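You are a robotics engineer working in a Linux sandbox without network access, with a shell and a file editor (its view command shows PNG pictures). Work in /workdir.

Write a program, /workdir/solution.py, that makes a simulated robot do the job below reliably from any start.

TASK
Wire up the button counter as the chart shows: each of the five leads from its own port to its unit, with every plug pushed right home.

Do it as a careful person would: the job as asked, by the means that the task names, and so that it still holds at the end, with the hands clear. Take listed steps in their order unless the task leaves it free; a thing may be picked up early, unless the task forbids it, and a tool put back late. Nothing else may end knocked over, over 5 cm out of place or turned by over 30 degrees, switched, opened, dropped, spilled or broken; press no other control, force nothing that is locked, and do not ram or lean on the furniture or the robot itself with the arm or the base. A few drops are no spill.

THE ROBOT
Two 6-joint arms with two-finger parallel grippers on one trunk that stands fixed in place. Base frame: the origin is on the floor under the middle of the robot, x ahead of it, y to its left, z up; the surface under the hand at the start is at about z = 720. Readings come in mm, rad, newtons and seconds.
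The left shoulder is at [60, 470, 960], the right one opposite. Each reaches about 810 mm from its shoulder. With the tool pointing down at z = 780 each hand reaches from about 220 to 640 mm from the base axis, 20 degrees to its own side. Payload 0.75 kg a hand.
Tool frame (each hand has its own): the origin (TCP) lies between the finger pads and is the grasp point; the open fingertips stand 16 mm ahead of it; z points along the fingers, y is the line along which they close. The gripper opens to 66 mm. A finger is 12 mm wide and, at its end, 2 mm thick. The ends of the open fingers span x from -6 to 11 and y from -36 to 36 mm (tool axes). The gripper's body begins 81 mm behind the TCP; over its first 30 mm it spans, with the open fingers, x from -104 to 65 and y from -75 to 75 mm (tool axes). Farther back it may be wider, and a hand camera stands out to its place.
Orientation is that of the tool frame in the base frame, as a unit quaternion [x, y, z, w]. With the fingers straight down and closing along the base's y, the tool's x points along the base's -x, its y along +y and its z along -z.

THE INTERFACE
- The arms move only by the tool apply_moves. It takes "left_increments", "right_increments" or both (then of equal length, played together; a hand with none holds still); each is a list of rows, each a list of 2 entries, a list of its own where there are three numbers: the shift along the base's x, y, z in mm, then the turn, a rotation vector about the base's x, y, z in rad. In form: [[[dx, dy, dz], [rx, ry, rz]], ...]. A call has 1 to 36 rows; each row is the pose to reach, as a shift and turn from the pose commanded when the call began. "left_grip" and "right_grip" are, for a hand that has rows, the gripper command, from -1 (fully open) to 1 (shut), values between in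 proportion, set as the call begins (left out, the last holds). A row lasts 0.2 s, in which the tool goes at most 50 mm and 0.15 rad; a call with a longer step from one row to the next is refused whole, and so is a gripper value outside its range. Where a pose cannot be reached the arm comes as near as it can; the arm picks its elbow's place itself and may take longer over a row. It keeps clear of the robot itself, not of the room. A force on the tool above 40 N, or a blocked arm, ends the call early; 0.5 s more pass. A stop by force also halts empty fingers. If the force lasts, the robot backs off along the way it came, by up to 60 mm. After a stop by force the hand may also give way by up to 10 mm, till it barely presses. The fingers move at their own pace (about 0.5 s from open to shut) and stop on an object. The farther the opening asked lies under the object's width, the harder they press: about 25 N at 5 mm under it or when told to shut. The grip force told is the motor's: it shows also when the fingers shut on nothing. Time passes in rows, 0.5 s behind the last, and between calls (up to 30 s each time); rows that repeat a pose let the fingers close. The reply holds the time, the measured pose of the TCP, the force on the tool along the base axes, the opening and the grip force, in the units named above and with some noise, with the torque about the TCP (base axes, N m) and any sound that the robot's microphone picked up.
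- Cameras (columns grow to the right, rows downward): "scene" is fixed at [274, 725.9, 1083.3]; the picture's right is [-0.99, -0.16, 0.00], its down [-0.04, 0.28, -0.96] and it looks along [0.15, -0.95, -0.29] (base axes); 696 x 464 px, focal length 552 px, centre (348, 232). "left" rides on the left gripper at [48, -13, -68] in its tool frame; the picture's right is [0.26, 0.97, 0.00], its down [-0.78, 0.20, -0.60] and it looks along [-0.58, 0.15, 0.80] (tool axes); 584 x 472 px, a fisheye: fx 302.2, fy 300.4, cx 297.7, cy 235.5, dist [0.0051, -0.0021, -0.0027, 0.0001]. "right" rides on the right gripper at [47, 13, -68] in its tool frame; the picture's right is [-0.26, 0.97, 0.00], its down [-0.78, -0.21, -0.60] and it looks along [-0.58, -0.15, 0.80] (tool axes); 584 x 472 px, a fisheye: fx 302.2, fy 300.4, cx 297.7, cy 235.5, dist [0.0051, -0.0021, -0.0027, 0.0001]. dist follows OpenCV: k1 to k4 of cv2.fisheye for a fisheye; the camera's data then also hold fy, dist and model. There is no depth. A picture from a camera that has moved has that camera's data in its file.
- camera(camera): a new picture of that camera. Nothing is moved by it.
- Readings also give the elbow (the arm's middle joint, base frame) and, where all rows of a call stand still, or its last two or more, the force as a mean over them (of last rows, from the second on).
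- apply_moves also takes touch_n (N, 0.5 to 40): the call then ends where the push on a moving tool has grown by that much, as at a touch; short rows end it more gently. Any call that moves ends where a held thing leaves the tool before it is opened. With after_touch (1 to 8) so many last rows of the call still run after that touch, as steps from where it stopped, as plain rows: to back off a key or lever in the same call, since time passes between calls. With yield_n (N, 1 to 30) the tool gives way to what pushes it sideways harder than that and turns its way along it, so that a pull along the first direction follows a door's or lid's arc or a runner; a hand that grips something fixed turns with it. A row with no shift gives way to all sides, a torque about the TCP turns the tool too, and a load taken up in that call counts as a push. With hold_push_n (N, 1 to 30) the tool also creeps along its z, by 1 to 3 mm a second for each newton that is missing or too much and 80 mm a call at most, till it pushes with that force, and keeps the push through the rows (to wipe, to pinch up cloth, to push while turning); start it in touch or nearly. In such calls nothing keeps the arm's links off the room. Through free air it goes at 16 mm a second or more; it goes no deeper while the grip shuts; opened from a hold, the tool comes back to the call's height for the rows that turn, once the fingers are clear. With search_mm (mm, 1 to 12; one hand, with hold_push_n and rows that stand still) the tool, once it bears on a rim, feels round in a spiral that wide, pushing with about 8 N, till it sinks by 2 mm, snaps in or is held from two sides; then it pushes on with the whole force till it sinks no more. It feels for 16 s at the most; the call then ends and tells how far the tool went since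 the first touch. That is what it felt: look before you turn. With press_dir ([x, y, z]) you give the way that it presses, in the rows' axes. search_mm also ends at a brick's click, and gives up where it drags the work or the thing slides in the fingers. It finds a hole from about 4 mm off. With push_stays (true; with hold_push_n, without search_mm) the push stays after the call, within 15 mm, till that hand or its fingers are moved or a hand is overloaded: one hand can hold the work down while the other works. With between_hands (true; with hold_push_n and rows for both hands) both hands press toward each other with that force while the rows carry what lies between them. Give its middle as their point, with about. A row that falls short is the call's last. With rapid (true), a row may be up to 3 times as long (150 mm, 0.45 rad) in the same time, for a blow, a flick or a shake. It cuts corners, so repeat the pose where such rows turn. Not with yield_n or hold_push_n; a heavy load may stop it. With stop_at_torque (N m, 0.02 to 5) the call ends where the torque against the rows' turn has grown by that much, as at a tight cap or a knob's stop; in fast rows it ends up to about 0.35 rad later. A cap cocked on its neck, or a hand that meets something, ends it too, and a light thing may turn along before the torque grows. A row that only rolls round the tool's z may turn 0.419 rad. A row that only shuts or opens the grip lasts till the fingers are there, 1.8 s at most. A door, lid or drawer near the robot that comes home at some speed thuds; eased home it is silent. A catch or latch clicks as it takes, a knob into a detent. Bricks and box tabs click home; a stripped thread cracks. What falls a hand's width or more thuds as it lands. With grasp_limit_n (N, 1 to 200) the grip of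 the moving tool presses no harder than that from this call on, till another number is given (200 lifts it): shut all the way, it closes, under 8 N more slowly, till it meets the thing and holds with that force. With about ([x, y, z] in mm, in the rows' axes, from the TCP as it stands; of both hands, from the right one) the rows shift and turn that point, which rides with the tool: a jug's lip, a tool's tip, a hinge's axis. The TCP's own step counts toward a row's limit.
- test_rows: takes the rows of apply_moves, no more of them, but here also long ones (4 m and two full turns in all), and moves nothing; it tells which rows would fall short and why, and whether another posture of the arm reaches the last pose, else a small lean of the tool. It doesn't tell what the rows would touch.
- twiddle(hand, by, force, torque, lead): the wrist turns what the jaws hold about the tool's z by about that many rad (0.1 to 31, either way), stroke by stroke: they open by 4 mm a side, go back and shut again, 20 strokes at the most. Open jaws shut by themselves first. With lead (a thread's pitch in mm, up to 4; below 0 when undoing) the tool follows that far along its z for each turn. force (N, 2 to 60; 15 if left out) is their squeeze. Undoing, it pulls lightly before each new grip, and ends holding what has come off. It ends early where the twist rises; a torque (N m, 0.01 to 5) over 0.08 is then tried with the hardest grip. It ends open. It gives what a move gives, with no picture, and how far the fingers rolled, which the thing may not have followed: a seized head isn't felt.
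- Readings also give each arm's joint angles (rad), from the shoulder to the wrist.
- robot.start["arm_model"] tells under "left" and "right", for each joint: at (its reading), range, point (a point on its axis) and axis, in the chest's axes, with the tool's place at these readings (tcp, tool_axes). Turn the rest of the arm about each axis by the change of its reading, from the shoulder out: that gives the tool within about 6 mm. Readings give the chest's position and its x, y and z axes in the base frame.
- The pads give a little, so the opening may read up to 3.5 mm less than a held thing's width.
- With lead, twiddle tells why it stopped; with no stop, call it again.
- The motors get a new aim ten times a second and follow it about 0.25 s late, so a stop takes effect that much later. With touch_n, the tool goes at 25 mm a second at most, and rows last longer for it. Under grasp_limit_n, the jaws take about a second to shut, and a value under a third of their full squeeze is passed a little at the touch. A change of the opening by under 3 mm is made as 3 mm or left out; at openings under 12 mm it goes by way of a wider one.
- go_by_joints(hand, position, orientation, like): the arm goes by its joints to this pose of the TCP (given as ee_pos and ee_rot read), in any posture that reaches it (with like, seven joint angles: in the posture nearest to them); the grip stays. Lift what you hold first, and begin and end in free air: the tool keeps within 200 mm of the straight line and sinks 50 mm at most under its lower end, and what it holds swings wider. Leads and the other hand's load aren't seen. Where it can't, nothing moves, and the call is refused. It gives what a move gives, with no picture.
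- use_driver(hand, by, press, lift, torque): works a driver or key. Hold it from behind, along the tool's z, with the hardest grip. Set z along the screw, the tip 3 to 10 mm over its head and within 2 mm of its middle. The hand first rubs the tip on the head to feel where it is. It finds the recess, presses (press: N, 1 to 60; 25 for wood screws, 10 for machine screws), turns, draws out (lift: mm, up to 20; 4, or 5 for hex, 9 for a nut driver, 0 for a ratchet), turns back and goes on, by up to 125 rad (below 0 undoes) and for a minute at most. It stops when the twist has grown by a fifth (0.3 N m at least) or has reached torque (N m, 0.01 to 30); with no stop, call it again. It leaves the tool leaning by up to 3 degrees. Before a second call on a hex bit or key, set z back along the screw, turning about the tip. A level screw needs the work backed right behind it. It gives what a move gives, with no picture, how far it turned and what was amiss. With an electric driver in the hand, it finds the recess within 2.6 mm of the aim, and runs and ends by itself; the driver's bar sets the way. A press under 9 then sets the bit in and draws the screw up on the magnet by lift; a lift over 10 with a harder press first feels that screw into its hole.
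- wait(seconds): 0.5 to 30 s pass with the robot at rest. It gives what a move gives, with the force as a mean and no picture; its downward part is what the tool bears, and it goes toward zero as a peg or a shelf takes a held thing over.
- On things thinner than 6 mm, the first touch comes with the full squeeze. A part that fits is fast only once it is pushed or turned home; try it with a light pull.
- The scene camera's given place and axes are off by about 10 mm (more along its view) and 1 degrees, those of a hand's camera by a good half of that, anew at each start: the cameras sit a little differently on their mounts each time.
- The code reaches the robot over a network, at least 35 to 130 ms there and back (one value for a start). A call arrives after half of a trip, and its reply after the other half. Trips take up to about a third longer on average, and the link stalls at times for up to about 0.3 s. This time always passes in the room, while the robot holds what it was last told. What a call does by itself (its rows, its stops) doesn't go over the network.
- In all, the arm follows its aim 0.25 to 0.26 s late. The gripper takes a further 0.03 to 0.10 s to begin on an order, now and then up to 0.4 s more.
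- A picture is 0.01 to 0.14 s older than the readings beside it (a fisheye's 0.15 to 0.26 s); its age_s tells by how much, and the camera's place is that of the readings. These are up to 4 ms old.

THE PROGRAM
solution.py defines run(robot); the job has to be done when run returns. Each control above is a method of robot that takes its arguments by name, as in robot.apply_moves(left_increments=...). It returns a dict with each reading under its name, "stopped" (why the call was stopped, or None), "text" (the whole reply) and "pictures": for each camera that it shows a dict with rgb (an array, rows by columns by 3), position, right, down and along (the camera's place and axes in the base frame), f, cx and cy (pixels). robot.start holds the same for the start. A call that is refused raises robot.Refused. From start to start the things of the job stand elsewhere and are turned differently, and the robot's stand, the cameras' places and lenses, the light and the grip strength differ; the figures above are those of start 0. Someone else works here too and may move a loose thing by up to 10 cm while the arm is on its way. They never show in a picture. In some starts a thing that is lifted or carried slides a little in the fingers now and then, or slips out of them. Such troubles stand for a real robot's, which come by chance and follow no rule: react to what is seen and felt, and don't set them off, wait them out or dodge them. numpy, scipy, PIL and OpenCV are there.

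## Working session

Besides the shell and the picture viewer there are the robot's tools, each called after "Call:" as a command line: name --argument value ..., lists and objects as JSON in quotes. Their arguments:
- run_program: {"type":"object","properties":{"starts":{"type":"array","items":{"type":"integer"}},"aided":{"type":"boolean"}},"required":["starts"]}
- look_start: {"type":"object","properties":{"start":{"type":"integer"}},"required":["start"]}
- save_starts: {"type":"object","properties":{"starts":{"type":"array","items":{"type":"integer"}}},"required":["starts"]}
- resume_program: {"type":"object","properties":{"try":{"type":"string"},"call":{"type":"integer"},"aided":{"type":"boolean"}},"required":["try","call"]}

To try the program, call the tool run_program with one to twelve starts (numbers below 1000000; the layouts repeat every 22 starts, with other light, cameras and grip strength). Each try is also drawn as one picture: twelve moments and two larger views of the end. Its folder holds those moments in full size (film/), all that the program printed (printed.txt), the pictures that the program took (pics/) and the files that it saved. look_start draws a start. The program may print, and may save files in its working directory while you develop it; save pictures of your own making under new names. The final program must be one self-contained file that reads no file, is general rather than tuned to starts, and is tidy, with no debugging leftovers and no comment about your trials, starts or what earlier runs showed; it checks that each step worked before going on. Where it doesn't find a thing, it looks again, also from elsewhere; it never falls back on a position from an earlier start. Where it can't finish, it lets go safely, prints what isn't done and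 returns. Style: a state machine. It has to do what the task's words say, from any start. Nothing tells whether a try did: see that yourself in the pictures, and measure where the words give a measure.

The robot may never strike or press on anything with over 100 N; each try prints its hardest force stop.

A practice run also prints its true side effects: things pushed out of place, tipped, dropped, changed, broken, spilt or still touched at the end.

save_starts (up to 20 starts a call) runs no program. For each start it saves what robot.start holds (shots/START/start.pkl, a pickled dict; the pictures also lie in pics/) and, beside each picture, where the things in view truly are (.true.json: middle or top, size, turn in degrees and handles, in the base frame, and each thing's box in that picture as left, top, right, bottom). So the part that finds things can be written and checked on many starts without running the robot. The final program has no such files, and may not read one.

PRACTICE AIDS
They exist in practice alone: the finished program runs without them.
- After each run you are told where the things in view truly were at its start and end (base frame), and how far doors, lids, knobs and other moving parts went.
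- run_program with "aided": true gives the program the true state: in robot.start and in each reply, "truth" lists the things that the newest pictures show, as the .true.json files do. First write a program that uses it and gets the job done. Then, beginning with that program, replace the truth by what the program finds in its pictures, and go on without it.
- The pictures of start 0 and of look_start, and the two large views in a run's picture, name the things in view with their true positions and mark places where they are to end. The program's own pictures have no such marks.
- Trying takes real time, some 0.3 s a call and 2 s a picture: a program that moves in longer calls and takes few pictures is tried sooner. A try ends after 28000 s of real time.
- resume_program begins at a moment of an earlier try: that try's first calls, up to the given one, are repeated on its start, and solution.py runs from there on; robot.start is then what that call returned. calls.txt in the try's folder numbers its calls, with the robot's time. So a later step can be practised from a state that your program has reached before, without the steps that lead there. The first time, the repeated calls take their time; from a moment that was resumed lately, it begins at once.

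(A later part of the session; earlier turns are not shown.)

```bash
cd /workdir && ls && cat build.sh && wc -l src/*.py core.py && cat solution.py && ls runs | tail -15
```

```text
__pycache__
ba.py
boxes.py
brief.py
build.sh
core.py
cores
cut_log.py
dat.py
dataset.py
dev.py
devrun.py
devsol.py
ed.py
exp.py
ffit.py
ffit2.py
font.py
fr.py
fr2.py
gapstat.py
geo.py
gstat.py
kfit.py
kin.py
lagfit.py
lay.py
leant.py
mkcal.py
mkheld.py
mont.py
ortho.py
ortho2.py
ortho3.py
ov.py
pfit.py
pics
pv.py
reach.py
reg.py
rs.py
runs
seg.sh
sfm.py
shots
solution.py
src
start0
state.py
stiff.py
t1.py
tcal.py
tcal2.py
tends.py
tfind.py
theld.py
theld2.py
theld3.py
theld4.py
thold.py
tlag.py
tmap.py
tmp
toff.py
tplan.py
tr.py
tseat.py
vheld.py
#!/bin/bash
cd /workdir; cat src/*.py > core.py
   128 src/a_geometry.py
   165 src/b_board.py
   322 src/c_arm.py
   362 src/d_plugs.py
   283 src/e_plan.py
   427 src/f_job.py
  1687 core.py
  3374 total
import sys; sys.path.insert(0,'/workdir')
from devsol import run
027_start8
027_start9
028_start18
029_start57
029_start58
029_start61
031_start110
031_start112
031_start114
031_start117
031_start120
031_start122
031_start128
031_start130
031_start61
```

```bash
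cd /workdir && cat src/a_geometry.py src/b_board.py
```

```text
"""Wires up the button counter: five leads, each from its own port to its unit, with every plug pushed home.

The hands' cameras first find the board by the print on the units' fronts, which also teaches the errors
of the arms' readings. Then, plug by plug, the program finds it on the table by its colour, takes it,
measures how it sits in the fingers, feels it into its port and pushes till it snaps home. A plug that lies
awkwardly or under another lead is first laid somewhere handier. At the end every port is checked again.
The state machine is the class Job.
"""

from itertools import groupby, product
from typing import NamedTuple

import cv2
import numpy as np
from scipy.spatial.transform import Rotation

# ---------------------------------------------------------------- geometry
# Lengths are in mm. A pose is a 4 x 4 matrix.

UP = np.array([0.0, 0.0, 1.0])


def pose_of(rotation=np.eye(3), position=(0, 0, 0)):
    pose = np.eye(4)
    pose[:3, :3], pose[:3, 3] = rotation, position
    return pose


def shift(x=0.0, y=0.0, z=0.0):
    return pose_of(position=(x, y, z))


def turn(yaw=0.0, pitch=0.0, roll=0.0):
    """A turn about z, then y, then x, in degrees."""
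    return pose_of(Rotation.from_euler("ZYX", [yaw, pitch, roll], degrees=True).as_matrix())


def inv(pose):
    return pose_of(pose[:3, :3].T, -pose[:3, :3].T @ pose[:3, 3])


def apply(pose, points):
    return np.asarray(points, float) @ pose[:3, :3].T + pose[:3, 3]


def twist(step):
    """The pose that a shift and a rotation vector (six numbers) stand for."""
    return pose_of(cv2.Rodrigues(np.array(step[3:6], float))[0], step[:3])


def untwist(pose):
    return np.r_[pose[:3, 3], Rotation.from_matrix(pose[:3, :3]).as_rotvec()]


def unit(vectors):
    return vectors / (np.linalg.norm(vectors, axis=-1, keepdims=True) + 1e-12)


def heading(pose):
    """The direction of a pose's x axis on the table, in degrees."""
    return np.degrees(np.arctan2(pose[1, 0], pose[0, 0]))


def solve(residuals, start, spread, soft=1.0, rounds=6):
    """Robust Gauss-Newton fit of parameters that are expected within `spread` of zero.

    `residuals` gives one row for each measurement, in units of its noise.
    Returns the parameters, their covariance and the size of each row's misfit.
    """
    x, spread = np.array(start, float), np.asarray(spread, float)
    for _ in range(rounds):
        r = residuals(x)
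        r = r.reshape(len(r), -1)
        weight = np.repeat(1 / (1 + (r ** 2).sum(1) / soft ** 2), r.shape[1])
        jac = np.array([(residuals(x + 1e-3 * step).ravel() - r.ravel()) * 1e3 for step in np.diag(spread)])
        normal = (jac * weight) @ jac.T + np.eye(len(x))
        x -= spread * np.linalg.solve(normal, (jac * weight) @ r.ravel() + x / spread)
    r = residuals(x)
    return x, np.linalg.inv(normal) * np.outer(spread, spread), np.linalg.norm(r.reshape(len(r), -1), axis=1)


class Picture:
    """A hand camera's picture with its fisheye lens. Points are given in the camera's own frame."""

    def __init__(self, data):
        self.rgb = data["rgb"].astype(np.float32)
        self.grey, self.tints = self.rgb.mean(2), {}
        self.focal = np.array([data["f"], data["fy"]])
        self.centre = np.array([data["cx"], data["cy"]])
        self.dist = np.r_[np.asarray(data["dist"])[::-1], 1.0]
        axes = Rotation.from_matrix(np.array([data["right"], data["down"], data["along"]]).T)
        self.read_pose = pose_of(axes.as_matrix(), data["position"])

    def project(self, points):
        radius = np.hypot(points[..., 0], points[..., 1]) + 1e-9
        angle = np.arctan2(radius, points[..., 2])
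        bent = np.where(angle < 1.3, np.polyval(self.dist, angle ** 2), 2.0) * angle
        return points[..., :2] * (bent / radius)[..., None] * self.focal + self.centre

    def rays(self, pixels):
        flat = (np.asarray(pixels, float) - self.centre) / self.focal
        bent = np.linalg.norm(flat, axis=-1, keepdims=True) + 1e-9
        angle = bent
        for _ in range(4):
            angle = bent / np.polyval(self.dist, angle ** 2)
        return np.concatenate([flat * np.sin(angle) / bent, np.cos(angle)], -1)

    def shows(self, pixels, margin=4):
        """Which pixels lie inside both the frame and the lens's circle."""
        size = np.array(self.grey.shape[::-1])
        inside = np.all((pixels >= margin) & (pixels < size - margin), -1)
        return inside & (np.linalg.norm(pixels - self.centre, axis=-1) < 1.04 * self.focal[0] - margin)

    def sample(self, pixels, image=None):
        pixels = np.ascontiguousarray(pixels, np.float32)
        return cv2.remap(self.grey if image is None else image, pixels, None, cv2.INTER_LINEAR,
                         borderMode=cv2.BORDER_REPLICATE)


def summit(values):
    """The place of an array's highest value, to a fraction of a cell, and that value."""
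    index = np.unravel_index(np.argmax(values), values.shape)
    place = np.array(index, float)
    for axis, i in enumerate(index):
        if 0 < i < values.shape[axis] - 1:
            a, b, c = (values[index[:axis] + (i + k,) + index[axis + 1:]] for k in (-1, 0, 1))
            place[axis] += 0.5 * (a - c) / min(a - 2 * b + c, -1e-9)
    return place, float(values[index])


# ---------------------------------------------------------------- the board
# Board frame: the origin is the mouth of the POWER port, x runs into the units' common
# front plane, y to the left and z up.

PORT_HEIGHT = 45.5

# Strokes of the capitals printed on the units: advance and polylines, in percent of their height.
GLYPHS = {
    "A": (105, [[14, 6, 52, 94, 91, 6], [30, 33, 75, 33]]),
    "B": (105, [[20, 8, 20, 92, 65, 92, 80, 84, 82, 66, 62, 52, 20, 52],
                [62, 52, 84, 42, 88, 26, 80, 13, 62, 8, 20, 8]]),
    "C": (105, [[88, 72, 76, 88, 55, 93, 32, 87, 19, 68, 16, 50, 19, 32, 32, 13, 55, 7, 77, 13, 89, 30]]),
    "D": (105, [[20, 8, 20, 92, 52, 92, 76, 83, 88, 62, 88, 38, 76, 17, 52, 8, 20, 8]]),
    "E": (97, [[81, 92, 20, 92, 20, 8, 83, 8], [20, 51, 76, 51]]),
    "F": (89, [[75, 92, 20, 92, 20, 8], [20, 48, 73, 48]]),
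    "G": (113, [[90, 74, 78, 88, 56, 93, 32, 87, 19, 68, 16, 50, 19, 32, 33, 13, 58, 7,
                 80, 12, 94, 22, 94, 44, 64, 44]]),
    "I": (42, [[21, 8, 21, 92]]),
    "L": (89, [[20, 92, 20, 8, 76, 8]]),
    "N": (105, [[19, 8, 19, 92, 27, 92, 78, 8, 86, 8, 86, 92]]),
    "O": (113, [[56, 93, 32, 87, 19, 68, 16, 50, 19, 32, 32, 13, 56, 7,
                 81, 13, 94, 32, 97, 50, 94, 68, 81, 87, 56, 93]]),
    "P": (97, [[20, 8, 20, 92, 60, 92, 77, 85, 82, 68, 77, 51, 60, 43, 20, 43]]),
    "R": (105, [[20, 8, 20, 92, 65, 92, 82, 85, 87, 70, 82, 54, 65, 46, 20, 46], [62, 46, 88, 8]]),
    "S": (97, [[78, 77, 68, 90, 48, 94, 27, 89, 18, 74, 26, 60, 48, 52,
                72, 43, 81, 28, 72, 12, 48, 7, 25, 11, 15, 25]]),
    "T": (89, [[10, 92, 79, 92], [44, 92, 44, 8]]),
    "U": (105, [[19, 92, 19, 36, 26, 15, 52, 7, 79, 15, 86, 36, 86, 92]]),
    "W": (137, [[12, 92, 37, 8, 69, 92, 100, 8, 125, 92]]),
    "Y": (97, [[14, 92, 48, 44, 83, 92], [48, 44, 48, 8]]),
    " ": (40, []),
}
KERNING = {"AT": -11, "TA": -11, "TO": -3, "RY": -5}

# The print: text, middle (y, z), height of the letters, and +1 for light ink or -1 for dark.
WORDS = [
    ("IN", 344.9, 17.6, 8.5, 1), ("FEEDER", 344.8, -22.7, 9.63, 1),
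    ("OUT", 195.1, 17.65, 8.49, 1), ("GATE", 195.1, -22.7, 9.39, 1),
    ("GATE", 80.0, 17.7, 8.52, -1), ("FEEDER", 40.0, 17.65, 5.6, -1), ("POWER", 0.0, 17.65, 5.95, -1),
    ("PRINT", -39.9, 17.7, 7.54, -1), ("START", -80.0, 17.65, 6.98, -1), ("BUTTON COUNTER", 0.1, -22.75, 9.39, -1),
    ("OUT", -168.1, 17.65, 8.49, -1), ("START", -168.2, -22.75, 9.38, -1),
    ("USB", -268.1, 17.65, 8.49, 1), ("LABELS", -268.1, -22.7, 9.36, 1),
    ("OUT", -374.9, 17.65, 8.47, 1), ("BATTERY", -374.9, -22.7, 8.44, 1),
]

# What the hand has to keep clear of: the range in x and y and the top of the board, the units,
# the things that stand on them, the chart, the sieves beside the board, and the wall at the table's end.
OBSTACLES = np.array([
    [-9, 200, -420, 415, -33], [0, 200, -408, 400, 32], [25, 200, -310, -140, 65], [25, 200, 150, 400, 90],
    [8, 200, 285, 403, 90], [135, 300, -200, 200, 300], [-300, 0, 430, 600, -10], [-300, 100, 580, 900, 100],
    [-600, 300, -900, -592, 900],
])


class Panel:
    """The print on the units' fronts, by which a camera finds where it is."""

    CELL, LEFT, TOP = 0.125, 440.0, 50.0

    def __init__(self):
        self.ink = np.zeros((800, 7200), np.float32)
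        self.words, self.letters = [], []
        for text, y, z, height, sign in WORDS:
            scale = height / 100
            advances = [GLYPHS[c][0] + KERNING.get(text[i:i + 2], 0) for i, c in enumerate(text)]
            left = y + sum(advances) * scale / 2
            first = 0
            for word in text.split():
                half = sum(advances[first:first + len(word)]) * scale / 2
                self.words.append((left - sum(advances[:first]) * scale - half, z, half + 0.5, height / 2 + 2))
                first += len(word) + 1
            for letter, advance in zip(text, advances):
                width, strokes = GLYPHS[letter]
                for stroke in strokes:
                    self._draw(np.c_[left - np.array(stroke[::2]) * scale, z + (np.array(stroke[1::2]) - 50) * scale],
                               0.19 * height, sign)
                if strokes:
                    self.letters.append((left - width * scale / 2, z, max(width, 90) * scale / 2, height / 2 + 1.2))
                left -= advance * scale

    def _draw(self, line, thickness, sign):
        cells = np.round(([self.LEFT, self.TOP] - line) / self.CELL * 16).astype(np.int32)
        cv2.polylines(self.ink, [cells], False, sign, int(round(thickness / self.CELL)), shift=4)

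    def _template(self, ys, zs, blur):
        """The print at these places, blurred by so many mm along y and z."""
        columns, rows = (self.LEFT - ys) / self.CELL, (self.TOP - zs) / self.CELL
        c0, r0 = int(columns[0]) - 40, int(rows[0]) - 40
        patch = self.ink[r0:int(rows[-1]) + 42, c0:int(columns[-1]) + 42]
        patch = cv2.GaussianBlur(patch, (0, 0), blur[0] / self.CELL, sigmaY=blur[1] / self.CELL)
        return cv2.remap(patch, *np.meshgrid(np.float32(columns - c0), np.float32(rows - r0)), cv2.INTER_LINEAR)

    def _likeness(self, picture, view, mark, reach, cell):
        """How well a mark matches the picture at each shift within reach; None where it can't be seen."""
        y, z, half_width, half_height = mark
        probe = picture.project(apply(view, [[0, y, z], [0, y + 1, z], [0, y, z + 1]]))
        across, upward = probe[1] - probe[0], probe[2] - probe[0]
        area = abs(across[0] * upward[1] - across[1] * upward[0]) + 1e-9
        grain = np.array([np.linalg.norm(upward), np.linalg.norm(across)]) / area
        if not picture.shows(probe[0], 8) or grain.max() > 1.7:
            return None
        n = int(np.ceil(reach / cell))
        ny, nz = int(half_width / cell) + n, int(half_height / cell) + n
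        ys, zs = y - cell * np.arange(-ny, ny + 1), z - cell * np.arange(-nz, nz + 1)
        plane = np.stack(np.broadcast_arrays(0.0, ys[None, :], zs[:, None]), -1)
        seen = picture.sample(picture.project(apply(view, plane)))
        template = self._template(ys[n:-n], zs[n:-n], np.maximum(0.8 * grain, 0.5 * cell))
        return cv2.matchTemplate(seen, template, cv2.TM_CCOEFF_NORMED)

    def _match(self, picture, camera, marks, reach, cell, least):
        """The marks that are found within reach of where they are expected: board points and pixels."""
        view, points, places = inv(camera), [], []
        for mark in marks:
            likeness = self._likeness(picture, view, mark, reach, cell)
            if likeness is None:
                continue
            place, score = summit(likeness)
            n = len(likeness) // 2
            if score > least and np.abs(place - n).max() < n:
                points.append([0, mark[0], mark[1]])
                places.append([0, mark[0] - (place[1] - n) * cell, mark[1] - (place[0] - n) * cell])
        points, places = np.reshape(points, (-1, 3)), np.reshape(places, (-1, 3))
        return points, picture.project(apply(view, places))

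    def vote(self, picture, camera, reach):
        """Slides the camera along the fronts to where most words agree. Returns their support and its pose."""
        view = inv(camera)
        maps = [self._likeness(picture, view, word, reach, 1.0) for word in self.words]
        maps = [cv2.dilate(np.maximum(m - 0.4, 0), np.ones((5, 7))) * word[2] ** 0.5
                for m, word in zip(maps, self.words) if m is not None]
        if not maps:
            return 0.0, camera
        total = cv2.GaussianBlur(sum(maps), (0, 0), 1.5)
        place, support = summit(total)
        down, right = place - len(total) // 2
        return support, shift(0, right, down) @ camera

    def register(self, picture, camera, spread, stages):
        """Refines a camera's pose in the board frame. Returns it with the letters that bear it out.

        `spread` is how far off the pose may be (mm, rad); each stage names marks and how far to seek them.
        """
        step, points, pixels = np.zeros(6), np.zeros((0, 3)), np.zeros((0, 2))
        for marks, reach in stages:
            points, pixels = self._match(picture, camera @ twist(step), marks, reach, 0.25 + reach / 20, 0.72)
            if not len(points):
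                continue
            for noise in (0.25 * reach + 1, 0.3):
                step, _, misfit = solve(
                    lambda x: (picture.project(apply(inv(camera @ twist(x)), points)) - pixels) / noise,
                    step, np.repeat(spread, 3), soft=2.0, rounds=4)
            points, pixels = points[misfit < 4], pixels[misfit < 4]
        return camera @ twist(step), points, pixels

    def search(self, picture, camera, reach, turned):
        """Finds a camera's pose from a guess that may be off by up to `reach` and be `turned` by so many degrees."""
        offsets = product(np.arange(-reach, reach + 1, 12), np.arange(-reach // 60 + 1, reach // 60 + 1) * 60,
                          np.arange(-turned, turned + 1, 6))
        guesses = [shift(*camera[:3, 3] + [x, y, 0]) @ turn(yaw) @ pose_of(camera[:3, :3]) for x, y, yaw in offsets]
        votes = sorted((self.vote(picture, guess, 45) for guess in guesses), key=lambda vote: -vote[0])
        stages = [(self.words, 8), (self.words, 8), (self.letters, 3), (self.letters, 1.5)]
        fits = [self.register(picture, pose, (20, 0.1), stages) for _, pose in votes[:3 + reach // 8]]
        return max(fits, key=lambda fit: len(fit[1]))
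```

```bash
cd /workdir && cat src/c_arm.py
```

```text
# ---------------------------------------------------------------- the arms

def hand_pose(x, y, z, yaw=0.0, lean=0.0):
    """The tool's pose with the fingers pointing down, and `lean` degrees forward along the heading `yaw`."""
    return shift(x, y, z) @ turn(yaw, 180 - lean)


def loft(*sections):
    """Points that fill a solid of rectangular sections, each given as z and its ranges in x and y."""
    shares = np.linspace(0, 1, 4)
    layers = np.vstack([np.linspace(a, b, 4) for a, b in zip(sections, sections[1:])])
    return np.array([[x0 + u * (x1 - x0), y0 + v * (y1 - y0), z]
                     for z, x0, x1, y0, y1 in layers for u in shares for v in shares])


FINGER = loft((17.7, -1.3, 9, 0, 2.8), (-16, -13, 15.3, 0, 17), (-40, -27, 32, 0, 33), (-72, -27, 32, 0, 33))
PALM = np.vstack([loft((-72, -22, 22, -78, 78), (-100, -22, 22, -78, 78)),
                  loft((-50, 30, 65, -35, 35), (-100, 30, 65, -35, 35)),
                  loft((-97, -115, 0, -28, 28), (-138, -115, 0, -28, 28)),
                  loft((-140, -42, 42, -42, 42), (-240, -42, 42, -42, 42))])


def fingers(opening):
    """Points of both fingers in the tool frame."""
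    return [(FINGER + [0, opening / 2, 0]) * [1, side, 1] for side in (1, -1)]


def collides(tool, opening, obstacles=OBSTACLES):
    """Whether the hand at this pose comes too near an obstacle."""
    shape = np.vstack(fingers(opening) + [PALM])
    margin = (1.5 + 0.04 * (18 - shape[:, 2]))[:, None]
    x, y, z = apply(tool, shape).T[..., None]
    x0, x1, y0, y1, top = obstacles.T
    return bool(((x > x0 - margin) & (x < x1) & (y > y0 - margin) & (y < y1 + margin) & (z < top + margin)).any())


class Linkage:
    """The six joints of one arm, in the base frame."""

    JOINTS = [0, 1, 3, 4, 5, 6]
    SCALE = np.array([1, 1, 1, 200, 200, 200.0])

    def __init__(self, start, side):
        model = {name: np.array(value, float) for name, value in start["arm_model"][side].items()}
        chest = pose_of(Rotation.from_matrix(np.transpose(start["chest axes"])).as_matrix(), start["chest position"])
        self.at, self.range = model["at"][self.JOINTS], model["range"][self.JOINTS]
        self.points = apply(chest, model["point"][self.JOINTS])
        self.axes = unit(model["axis"][self.JOINTS] @ chest[:3, :3].T)
        self.tool = chest @ pose_of(Rotation.from_matrix(model["tool_axes"].T).as_matrix(), model["tcp"])
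        self.wrist = apply(inv(self.tool), self.points[4])
        self.screws = np.zeros((6, 4, 4))
        self.screws[:, :3, :3] = np.cross(np.eye(3), self.axes[:, None])
        self.screws[:, :3, 3] = np.cross(self.points, self.axes)

    def forward(self, angles):
        """The tool's pose, with the joints' axes and a point on each; also for many postures at once."""
        change = (angles - self.at)[..., None, None]
        links = np.eye(4) + np.sin(change) * self.screws + (1 - np.cos(change)) * (self.screws @ self.screws)
        for i in range(1, 6):
            links[..., i, :, :] = links[..., i - 1, :, :] @ links[..., i, :, :]
        axes = (links[..., :3, :3] @ self.axes[..., None])[..., 0]
        points = (links[..., :3, :3] @ self.points[..., None])[..., 0] + links[..., :3, 3]
        return links[..., 5, :, :] @ self.tool, axes, points

    def loads(self, angles):
        """The lever, in m, with which the hand's weight bears on each joint."""
        tool, axes, points = self.forward(angles)
        hand = tool[..., None, :3, 3] - 110 * tool[..., None, :3, 2]
        return (np.cross(hand - points, -UP) * axes).sum(-1) / 1000

    def bearing(self, tool):
        """The direction from the shoulder to the wrist, and the tool's heading against it, in rad."""
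        x, y, _ = apply(tool, self.wrist) - self.points[1]
        side = complex(tool[0, 1], tool[1, 1])
        return np.arctan2(y, x), np.angle(side / complex(-y, x))

    def inverse(self, tool, angles=None):
        """The posture that comes nearest to a pose, and by how many mm it misses."""
        if angles is None:
            angles = np.array([0, 0.5, 1.1, 0, 1.3, 0])
            swing, roll = np.subtract(self.bearing(tool), self.bearing(self.tool))
            angles[[0, 5]] = self.at[[0, 5]] + [swing, roll] * np.sign(self.axes[[0, 5], 2])
        for _ in range(25):
            pose, axes, points = self.forward(angles)
            miss = self.SCALE * np.r_[tool[:3, 3] - pose[:3, 3], cv2.Rodrigues(tool[:3, :3] @ pose[:3, :3].T)[0][:, 0]]
            if miss @ miss < 1e-3:
                break
            jac = np.c_[np.cross(axes, pose[:3, 3] - points), axes] * self.SCALE
            step = np.linalg.solve(jac @ jac.T + 50 * np.eye(6), jac @ miss)
            angles = np.clip(angles + step * min(1, 0.4 / np.abs(step).max()), *self.range.T)
        return angles, np.linalg.norm(miss)


class Arm:
    """One arm with its hand and camera. Poses are true ones, in the board frame."""

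    PLAY = np.array([5.5, 11.5, 8.0, 3.0, 2.5, 6.0]) / 1000
    SAG = np.array([0.0, 42.0, 34.0, 80.0, 80.0, 0.0]) / 1000
    STIFFNESS = np.array([75.0, 200, 200, 60, 80, 40])
    # A command that lies farther than this from the tool counts as a blocked arm.
    LONGEST_WINDUP = 79.0
    # The front (x) and top (z) of the robot's stand in the base frame, and what has to stay out of it.
    STAND, SHAPE = (180.0, 868.0), np.vstack(fingers(26) + [PALM])
    SIGHTINGS_NEEDED = 5
    # How large its errors may be: the joints' offsets and sag, and the camera's seat on the hand.
    ERRORS = np.r_[np.full(6, 0.035), 0.001, 0.03, 0.03, 0.05, 0.05, 0.05, 5, 5, 8, np.full(3, 0.01)]

    def __init__(self, rig, side):
        start = rig.robot.start
        self.rig, self.side, self.sign = rig, side, 1 if side == "left" else -1
        self.linkage = Linkage(start, side)
        self.errors, self.lag, self.slack = np.zeros(len(self.ERRORS)), np.zeros(6), np.zeros(6)
        self.lens = Picture(start["pictures"][side])
        self.mount = inv(self.linkage.tool) @ self.lens.read_pose
        self.sightings = []
        self._read(start)

    def _read(self, reply):
        self.reply = reply
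        self.width, self.squeeze = reply[self.side + "_grip_width"], reply[self.side + "_grasp_force"]
        self.force = np.array(reply[self.side + "_force"], float)
        tool = pose_of(Rotation.from_quat(reply[self.side + "_ee_rot"]).as_matrix(), reply[self.side + "_ee_pos"])
        self.angles = self.linkage.inverse(tool, np.array(reply[self.side + "_joint angles"])[Linkage.JOINTS])[0]

    def _bend(self, angles, errors):
        return errors[:6] + errors[6:12] * self.linkage.loads(angles)

    def camera_in_base(self, angles, errors):
        return self.linkage.forward(angles + self._bend(angles, errors))[0] @ self.mount @ twist(errors[12:])

    @property
    def seat(self):
        """The camera's pose in the tool frame."""
        return self.mount @ twist(self.errors[12:])

    @property
    def pose(self):
        return inv(self.rig.board) @ self.linkage.forward(self.angles + self._bend(self.angles, self.errors))[0]

    def posture(self, pose):
        """The joints' readings at a pose, and by how many mm they miss it."""
        angles, miss = self.linkage.inverse(self.rig.board @ pose)
        return angles - self._bend(angles, self.errors), miss

    def strain(self, pose):
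        """0 for a pose within easy reach, 1 at the limit of what is safely reached, more beyond."""
        wrist = apply(self.rig.board @ pose, self.linkage.wrist) - self.linkage.points[1]
        stretch = (np.linalg.norm(wrist) - 540) / 48
        if stretch > 1.3:
            return stretch
        angles, miss = self.posture(pose)
        if (apply(self._command(angles, 0), self.SHAPE)[:, ::2] < self.STAND).all(1).any():
            return np.inf
        spare = np.minimum(angles - self.linkage.range[:, 0], self.linkage.range[:, 1] - angles)
        return max(0, miss, stretch, (0.4 - spare[[0, 1, 3, 4, 5]].min()) / 0.3, (0.55 - angles[4]) / 0.3,
                   (abs(angles[3]) - 1.3) / 0.6)

    def _command(self, angles, lag):
        """The pose to command so that the joints rest at these readings."""
        return self.linkage.forward(angles + lag - self.SAG * self.linkage.loads(angles))[0]

    def _run(self, path, lags, opening=None, **options):
        """One call: a row for each posture, aimed beyond it by its lag. False if it was stopped."""
        before, first = self.angles, self._command(self.angles, self.lag)
        rows = [[(pose[:3, 3] - first[:3, 3]).tolist(), untwist(pose @ inv(first))[3:].tolist()]
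                for pose in self._command(np.array(path), np.array(lags))]
        if opening is not None:
            options[self.side + "_grip"] = 1 - opening / 33
        self._read(self.rig.robot.apply_moves(**{self.side + "_increments": rows}, **options))
        if "measured" in (self.reply["stopped"] or ""):
            self.lag = self.SAG * self.linkage.loads(self.angles)
        elif self.reply["stopped"]:
            self.lag = np.clip(self.lag + self.angles - before, -self.PLAY, self.PLAY) / 2
        else:
            self.lag = path[-1] + lags[-1] - self.angles
        return not self.reply["stopped"]

    def _line(self, start, end, pace, ease):
        """Postures between two others that keep the tool on a straight line, `pace` mm apart."""
        poses = self.linkage.forward(np.array([start, end]))[0]
        length = max(np.linalg.norm(poses[1, :3, 3] - poses[0, :3, 3]), 2.8 * pace * np.linalg.norm(end - start), 0.1)
        tail = [length - rest for rest in (0.45 * pace, 0.1 * pace, 0) if rest == 0 or ease and length > 2 * rest]
        shares = np.r_[np.linspace(0, tail[0], int(tail[0] / pace) + 2)[1:], tail[1:]][:, None] / length
        path, places = start + shares * (end - start), poses[0, :3, 3] + shares * (poses[1, :3, 3] - poses[0, :3, 3])
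        for _ in range(3):
            tools, axes, points = self.linkage.forward(path)
            jac = np.cross(axes[:, :3], tools[:, None, :3, 3] - points[:, :3]).swapaxes(1, 2)
            path[:, :3] += np.linalg.solve(jac, (places - tools[:, :3, 3])[..., None])[..., 0]
        return list(path)

    def _drag(self, lag, change):
        """How far the joints trail their aim after a change of their angles, through friction."""
        way = np.sign(change) * (np.abs(change) > 0.05 * self.PLAY)
        return np.where(way != 0, way * np.maximum(way * lag, 0.85 * self.PLAY), lag)

    def move(self, *poses, pace=32.0, **options):
        """Goes through the poses, aiming beyond them by the joints' friction. False if it was stopped."""
        self.lag = np.clip(self.lag, -1.3 * self.PLAY, 1.3 * self.PLAY)
        line = [self.angles]
        for pose in poses:
            line += self._line(line[-1], self.posture(pose)[0], pace, pose is poses[-1])
        states = [np.array([self.angles, self.lag])]
        for angles in line[1:]:
            lag = self._drag(states[-1][1], angles - states[-1][0])
            step = untwist(inv(self._command(*states[-1])) @ self._command(angles, lag))
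            parts = int(max(np.linalg.norm(step[:3]) / 46, np.linalg.norm(step[3:]) / 0.138)) + 1
            states += list(np.linspace(states[-1], [angles, lag], parts + 1)[1:])
        states = np.array(states[1:] + states[-1:])
        done = all(self._run(*states[i:i + 36].swapaxes(0, 1), **options) for i in range(0, len(states), 36))
        self.slack = np.clip(self.lag, -self.PLAY, self.PLAY)
        return done

    def travel(self, pose, height=70.0, **options):
        """Goes up, over and down to a pose. False if it didn't get there."""
        ends = [self.pose, pose]
        if np.linalg.norm(untwist(inv(pose) @ self.pose) * [1, 1, 1, 100, 100, 100]) < 50:
            ends = []
        way = [shift(z=height - end[2, 3]) @ end for end in ends if end[2, 3] < height - 5]
        if self.move(*way, pose, pace=42, **options) and not self.reached(pose):
            self.move(pose)
        return self.reached(pose)

    def reached(self, pose):
        return np.linalg.norm(self.pose[:3, 3] - pose[:3, 3]) < 12

    def press(self, poses, point, force):
        """Goes through the poses, a row each, while it pushes with a force along the board's x at a point.

        The joints are soft, so each is wound up by what its share of that force bends it.
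        """
        states = [np.array([self.angles, self.lag])]
        for pose in poses:
            angles = self.posture(pose)[0]
            _, axes, points = self.linkage.forward(angles)
            levers = np.cross(axes, apply(self.rig.board, point) - points) @ self.rig.board[:3, 0] / 1000
            give = levers / self.STIFFNESS
            softness = np.linalg.norm((self._command(angles, give) - self._command(angles, 0))[:3, 3])
            self.slack = self._drag(self.slack, angles - states[-1][0]) if force else np.zeros(6)
            state = np.array([angles, self.slack + give * min(force, self.LONGEST_WINDUP / softness)])
            parts = 1 + int(np.abs((state - states[-1]).sum(0)).max() / (0.04 if len(states) == 1 else 0.1))
            states += list(np.linspace(states[-1], state, parts + 1)[1:])
        return self._run(*np.array(states[1:] + states[-1:]).swapaxes(0, 1))

    def grip(self, opening):
        """Moves the fingers alone."""
        return self._run([self.angles] * 3, [self.lag] * 3, opening)

    def look(self):
        """A picture, which also knows the posture it was taken in and where the fingers leave it free."""
        picture = Picture(self.rig.robot.camera(camera=self.side)["pictures"][self.side])
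        picture.angles = self.linkage.inverse(picture.read_pose @ inv(self.mount), self.angles)[0]
        picture.arm, picture.free = self, np.ones_like(picture.grey)
        for finger in fingers(self.width):
            pixels = picture.project(apply(inv(self.seat), finger[finger[:, 2] > -41]))
            cv2.fillConvexPoly(picture.free, cv2.convexHull(pixels.astype(np.int32)), 0)
        picture.free[330:] = 0
        picture.free = cv2.erode(picture.free, np.ones((11, 11)))
        return picture

    def camera(self, picture):
        return inv(self.rig.board) @ self.camera_in_base(picture.angles, self.errors)


class Rig:
    """Both arms and the board, with the errors of their readings learnt from sightings of the print."""

    USUAL_BOARD = shift(520, -70, 720 + PORT_HEIGHT)
    BOARD_SPREAD = [100, 100, 5, 0.2]

    def __init__(self, robot):
        self.robot, self.panel = robot, Panel()
        self.board_offset = np.zeros(4)
        self.arms = [Arm(self, "right"), Arm(self, "left")]

    def _board(self, offset):
        return self.USUAL_BOARD @ twist([*offset[:3], 0, 0, offset[3]])

    @property
    def board(self):
        return self._board(self.board_offset)

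    def calibrate(self):
        """Fits the board's place and the arms' errors to all sightings."""
        batches = []
        for arm, part in zip(self.arms, np.split(np.arange(4, 4 + 2 * len(Arm.ERRORS)), 2)):
            if arm.sightings:
                angles, points, pixels = zip(*arm.sightings)
                index = np.repeat(np.arange(len(points)), [len(p) for p in points])
                batches.append((arm, part, np.array(angles), index, np.vstack(points), np.vstack(pixels)))

        def residuals(x):
            rows = []
            for arm, part, angles, index, points, pixels in batches:
                cameras = arm.camera_in_base(angles, x[part])[index]
                rays = np.einsum("nij,ni->nj", cameras[:, :3, :3], apply(self._board(x), points) - cameras[:, :3, 3])
                rows.append(arm.lens.project(rays) - pixels)
            return np.vstack(rows)

        x = np.concatenate([self.board_offset] + [arm.errors for arm in self.arms])
        spread = np.concatenate([self.BOARD_SPREAD] + [Arm.ERRORS for _ in self.arms])
        for soft in (30, 2):
            x, _, self.misfit = solve(residuals, x, spread, soft, rounds=2)
        self.board_offset = x[:4]
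        self.arms[0].errors, self.arms[1].errors = np.split(x[4:], 2)

    def sight(self, picture):
        """Finds the print in a picture and learns from it. Returns how many letters were found."""
        arm, panel = picture.arm, self.panel
        camera, known = arm.camera(picture), len(arm.sightings)
        if known >= Arm.SIGHTINGS_NEEDED:
            found, least = panel.register(picture, camera, (2, 0.01), [(panel.letters, 3), (panel.letters, 1.5)]), 3
        elif known:
            found, least = panel.search(picture, camera, 12, 6 if known < 3 else 0), 11
        else:
            found, least = panel.search(picture, camera, 48 if self.board_offset.any() else 72, 6), 22
        _, points, pixels = found
        if len(points) >= least:
            arm.sightings.append((picture.angles, points, pixels))
            self.calibrate()
        return len(points)
```

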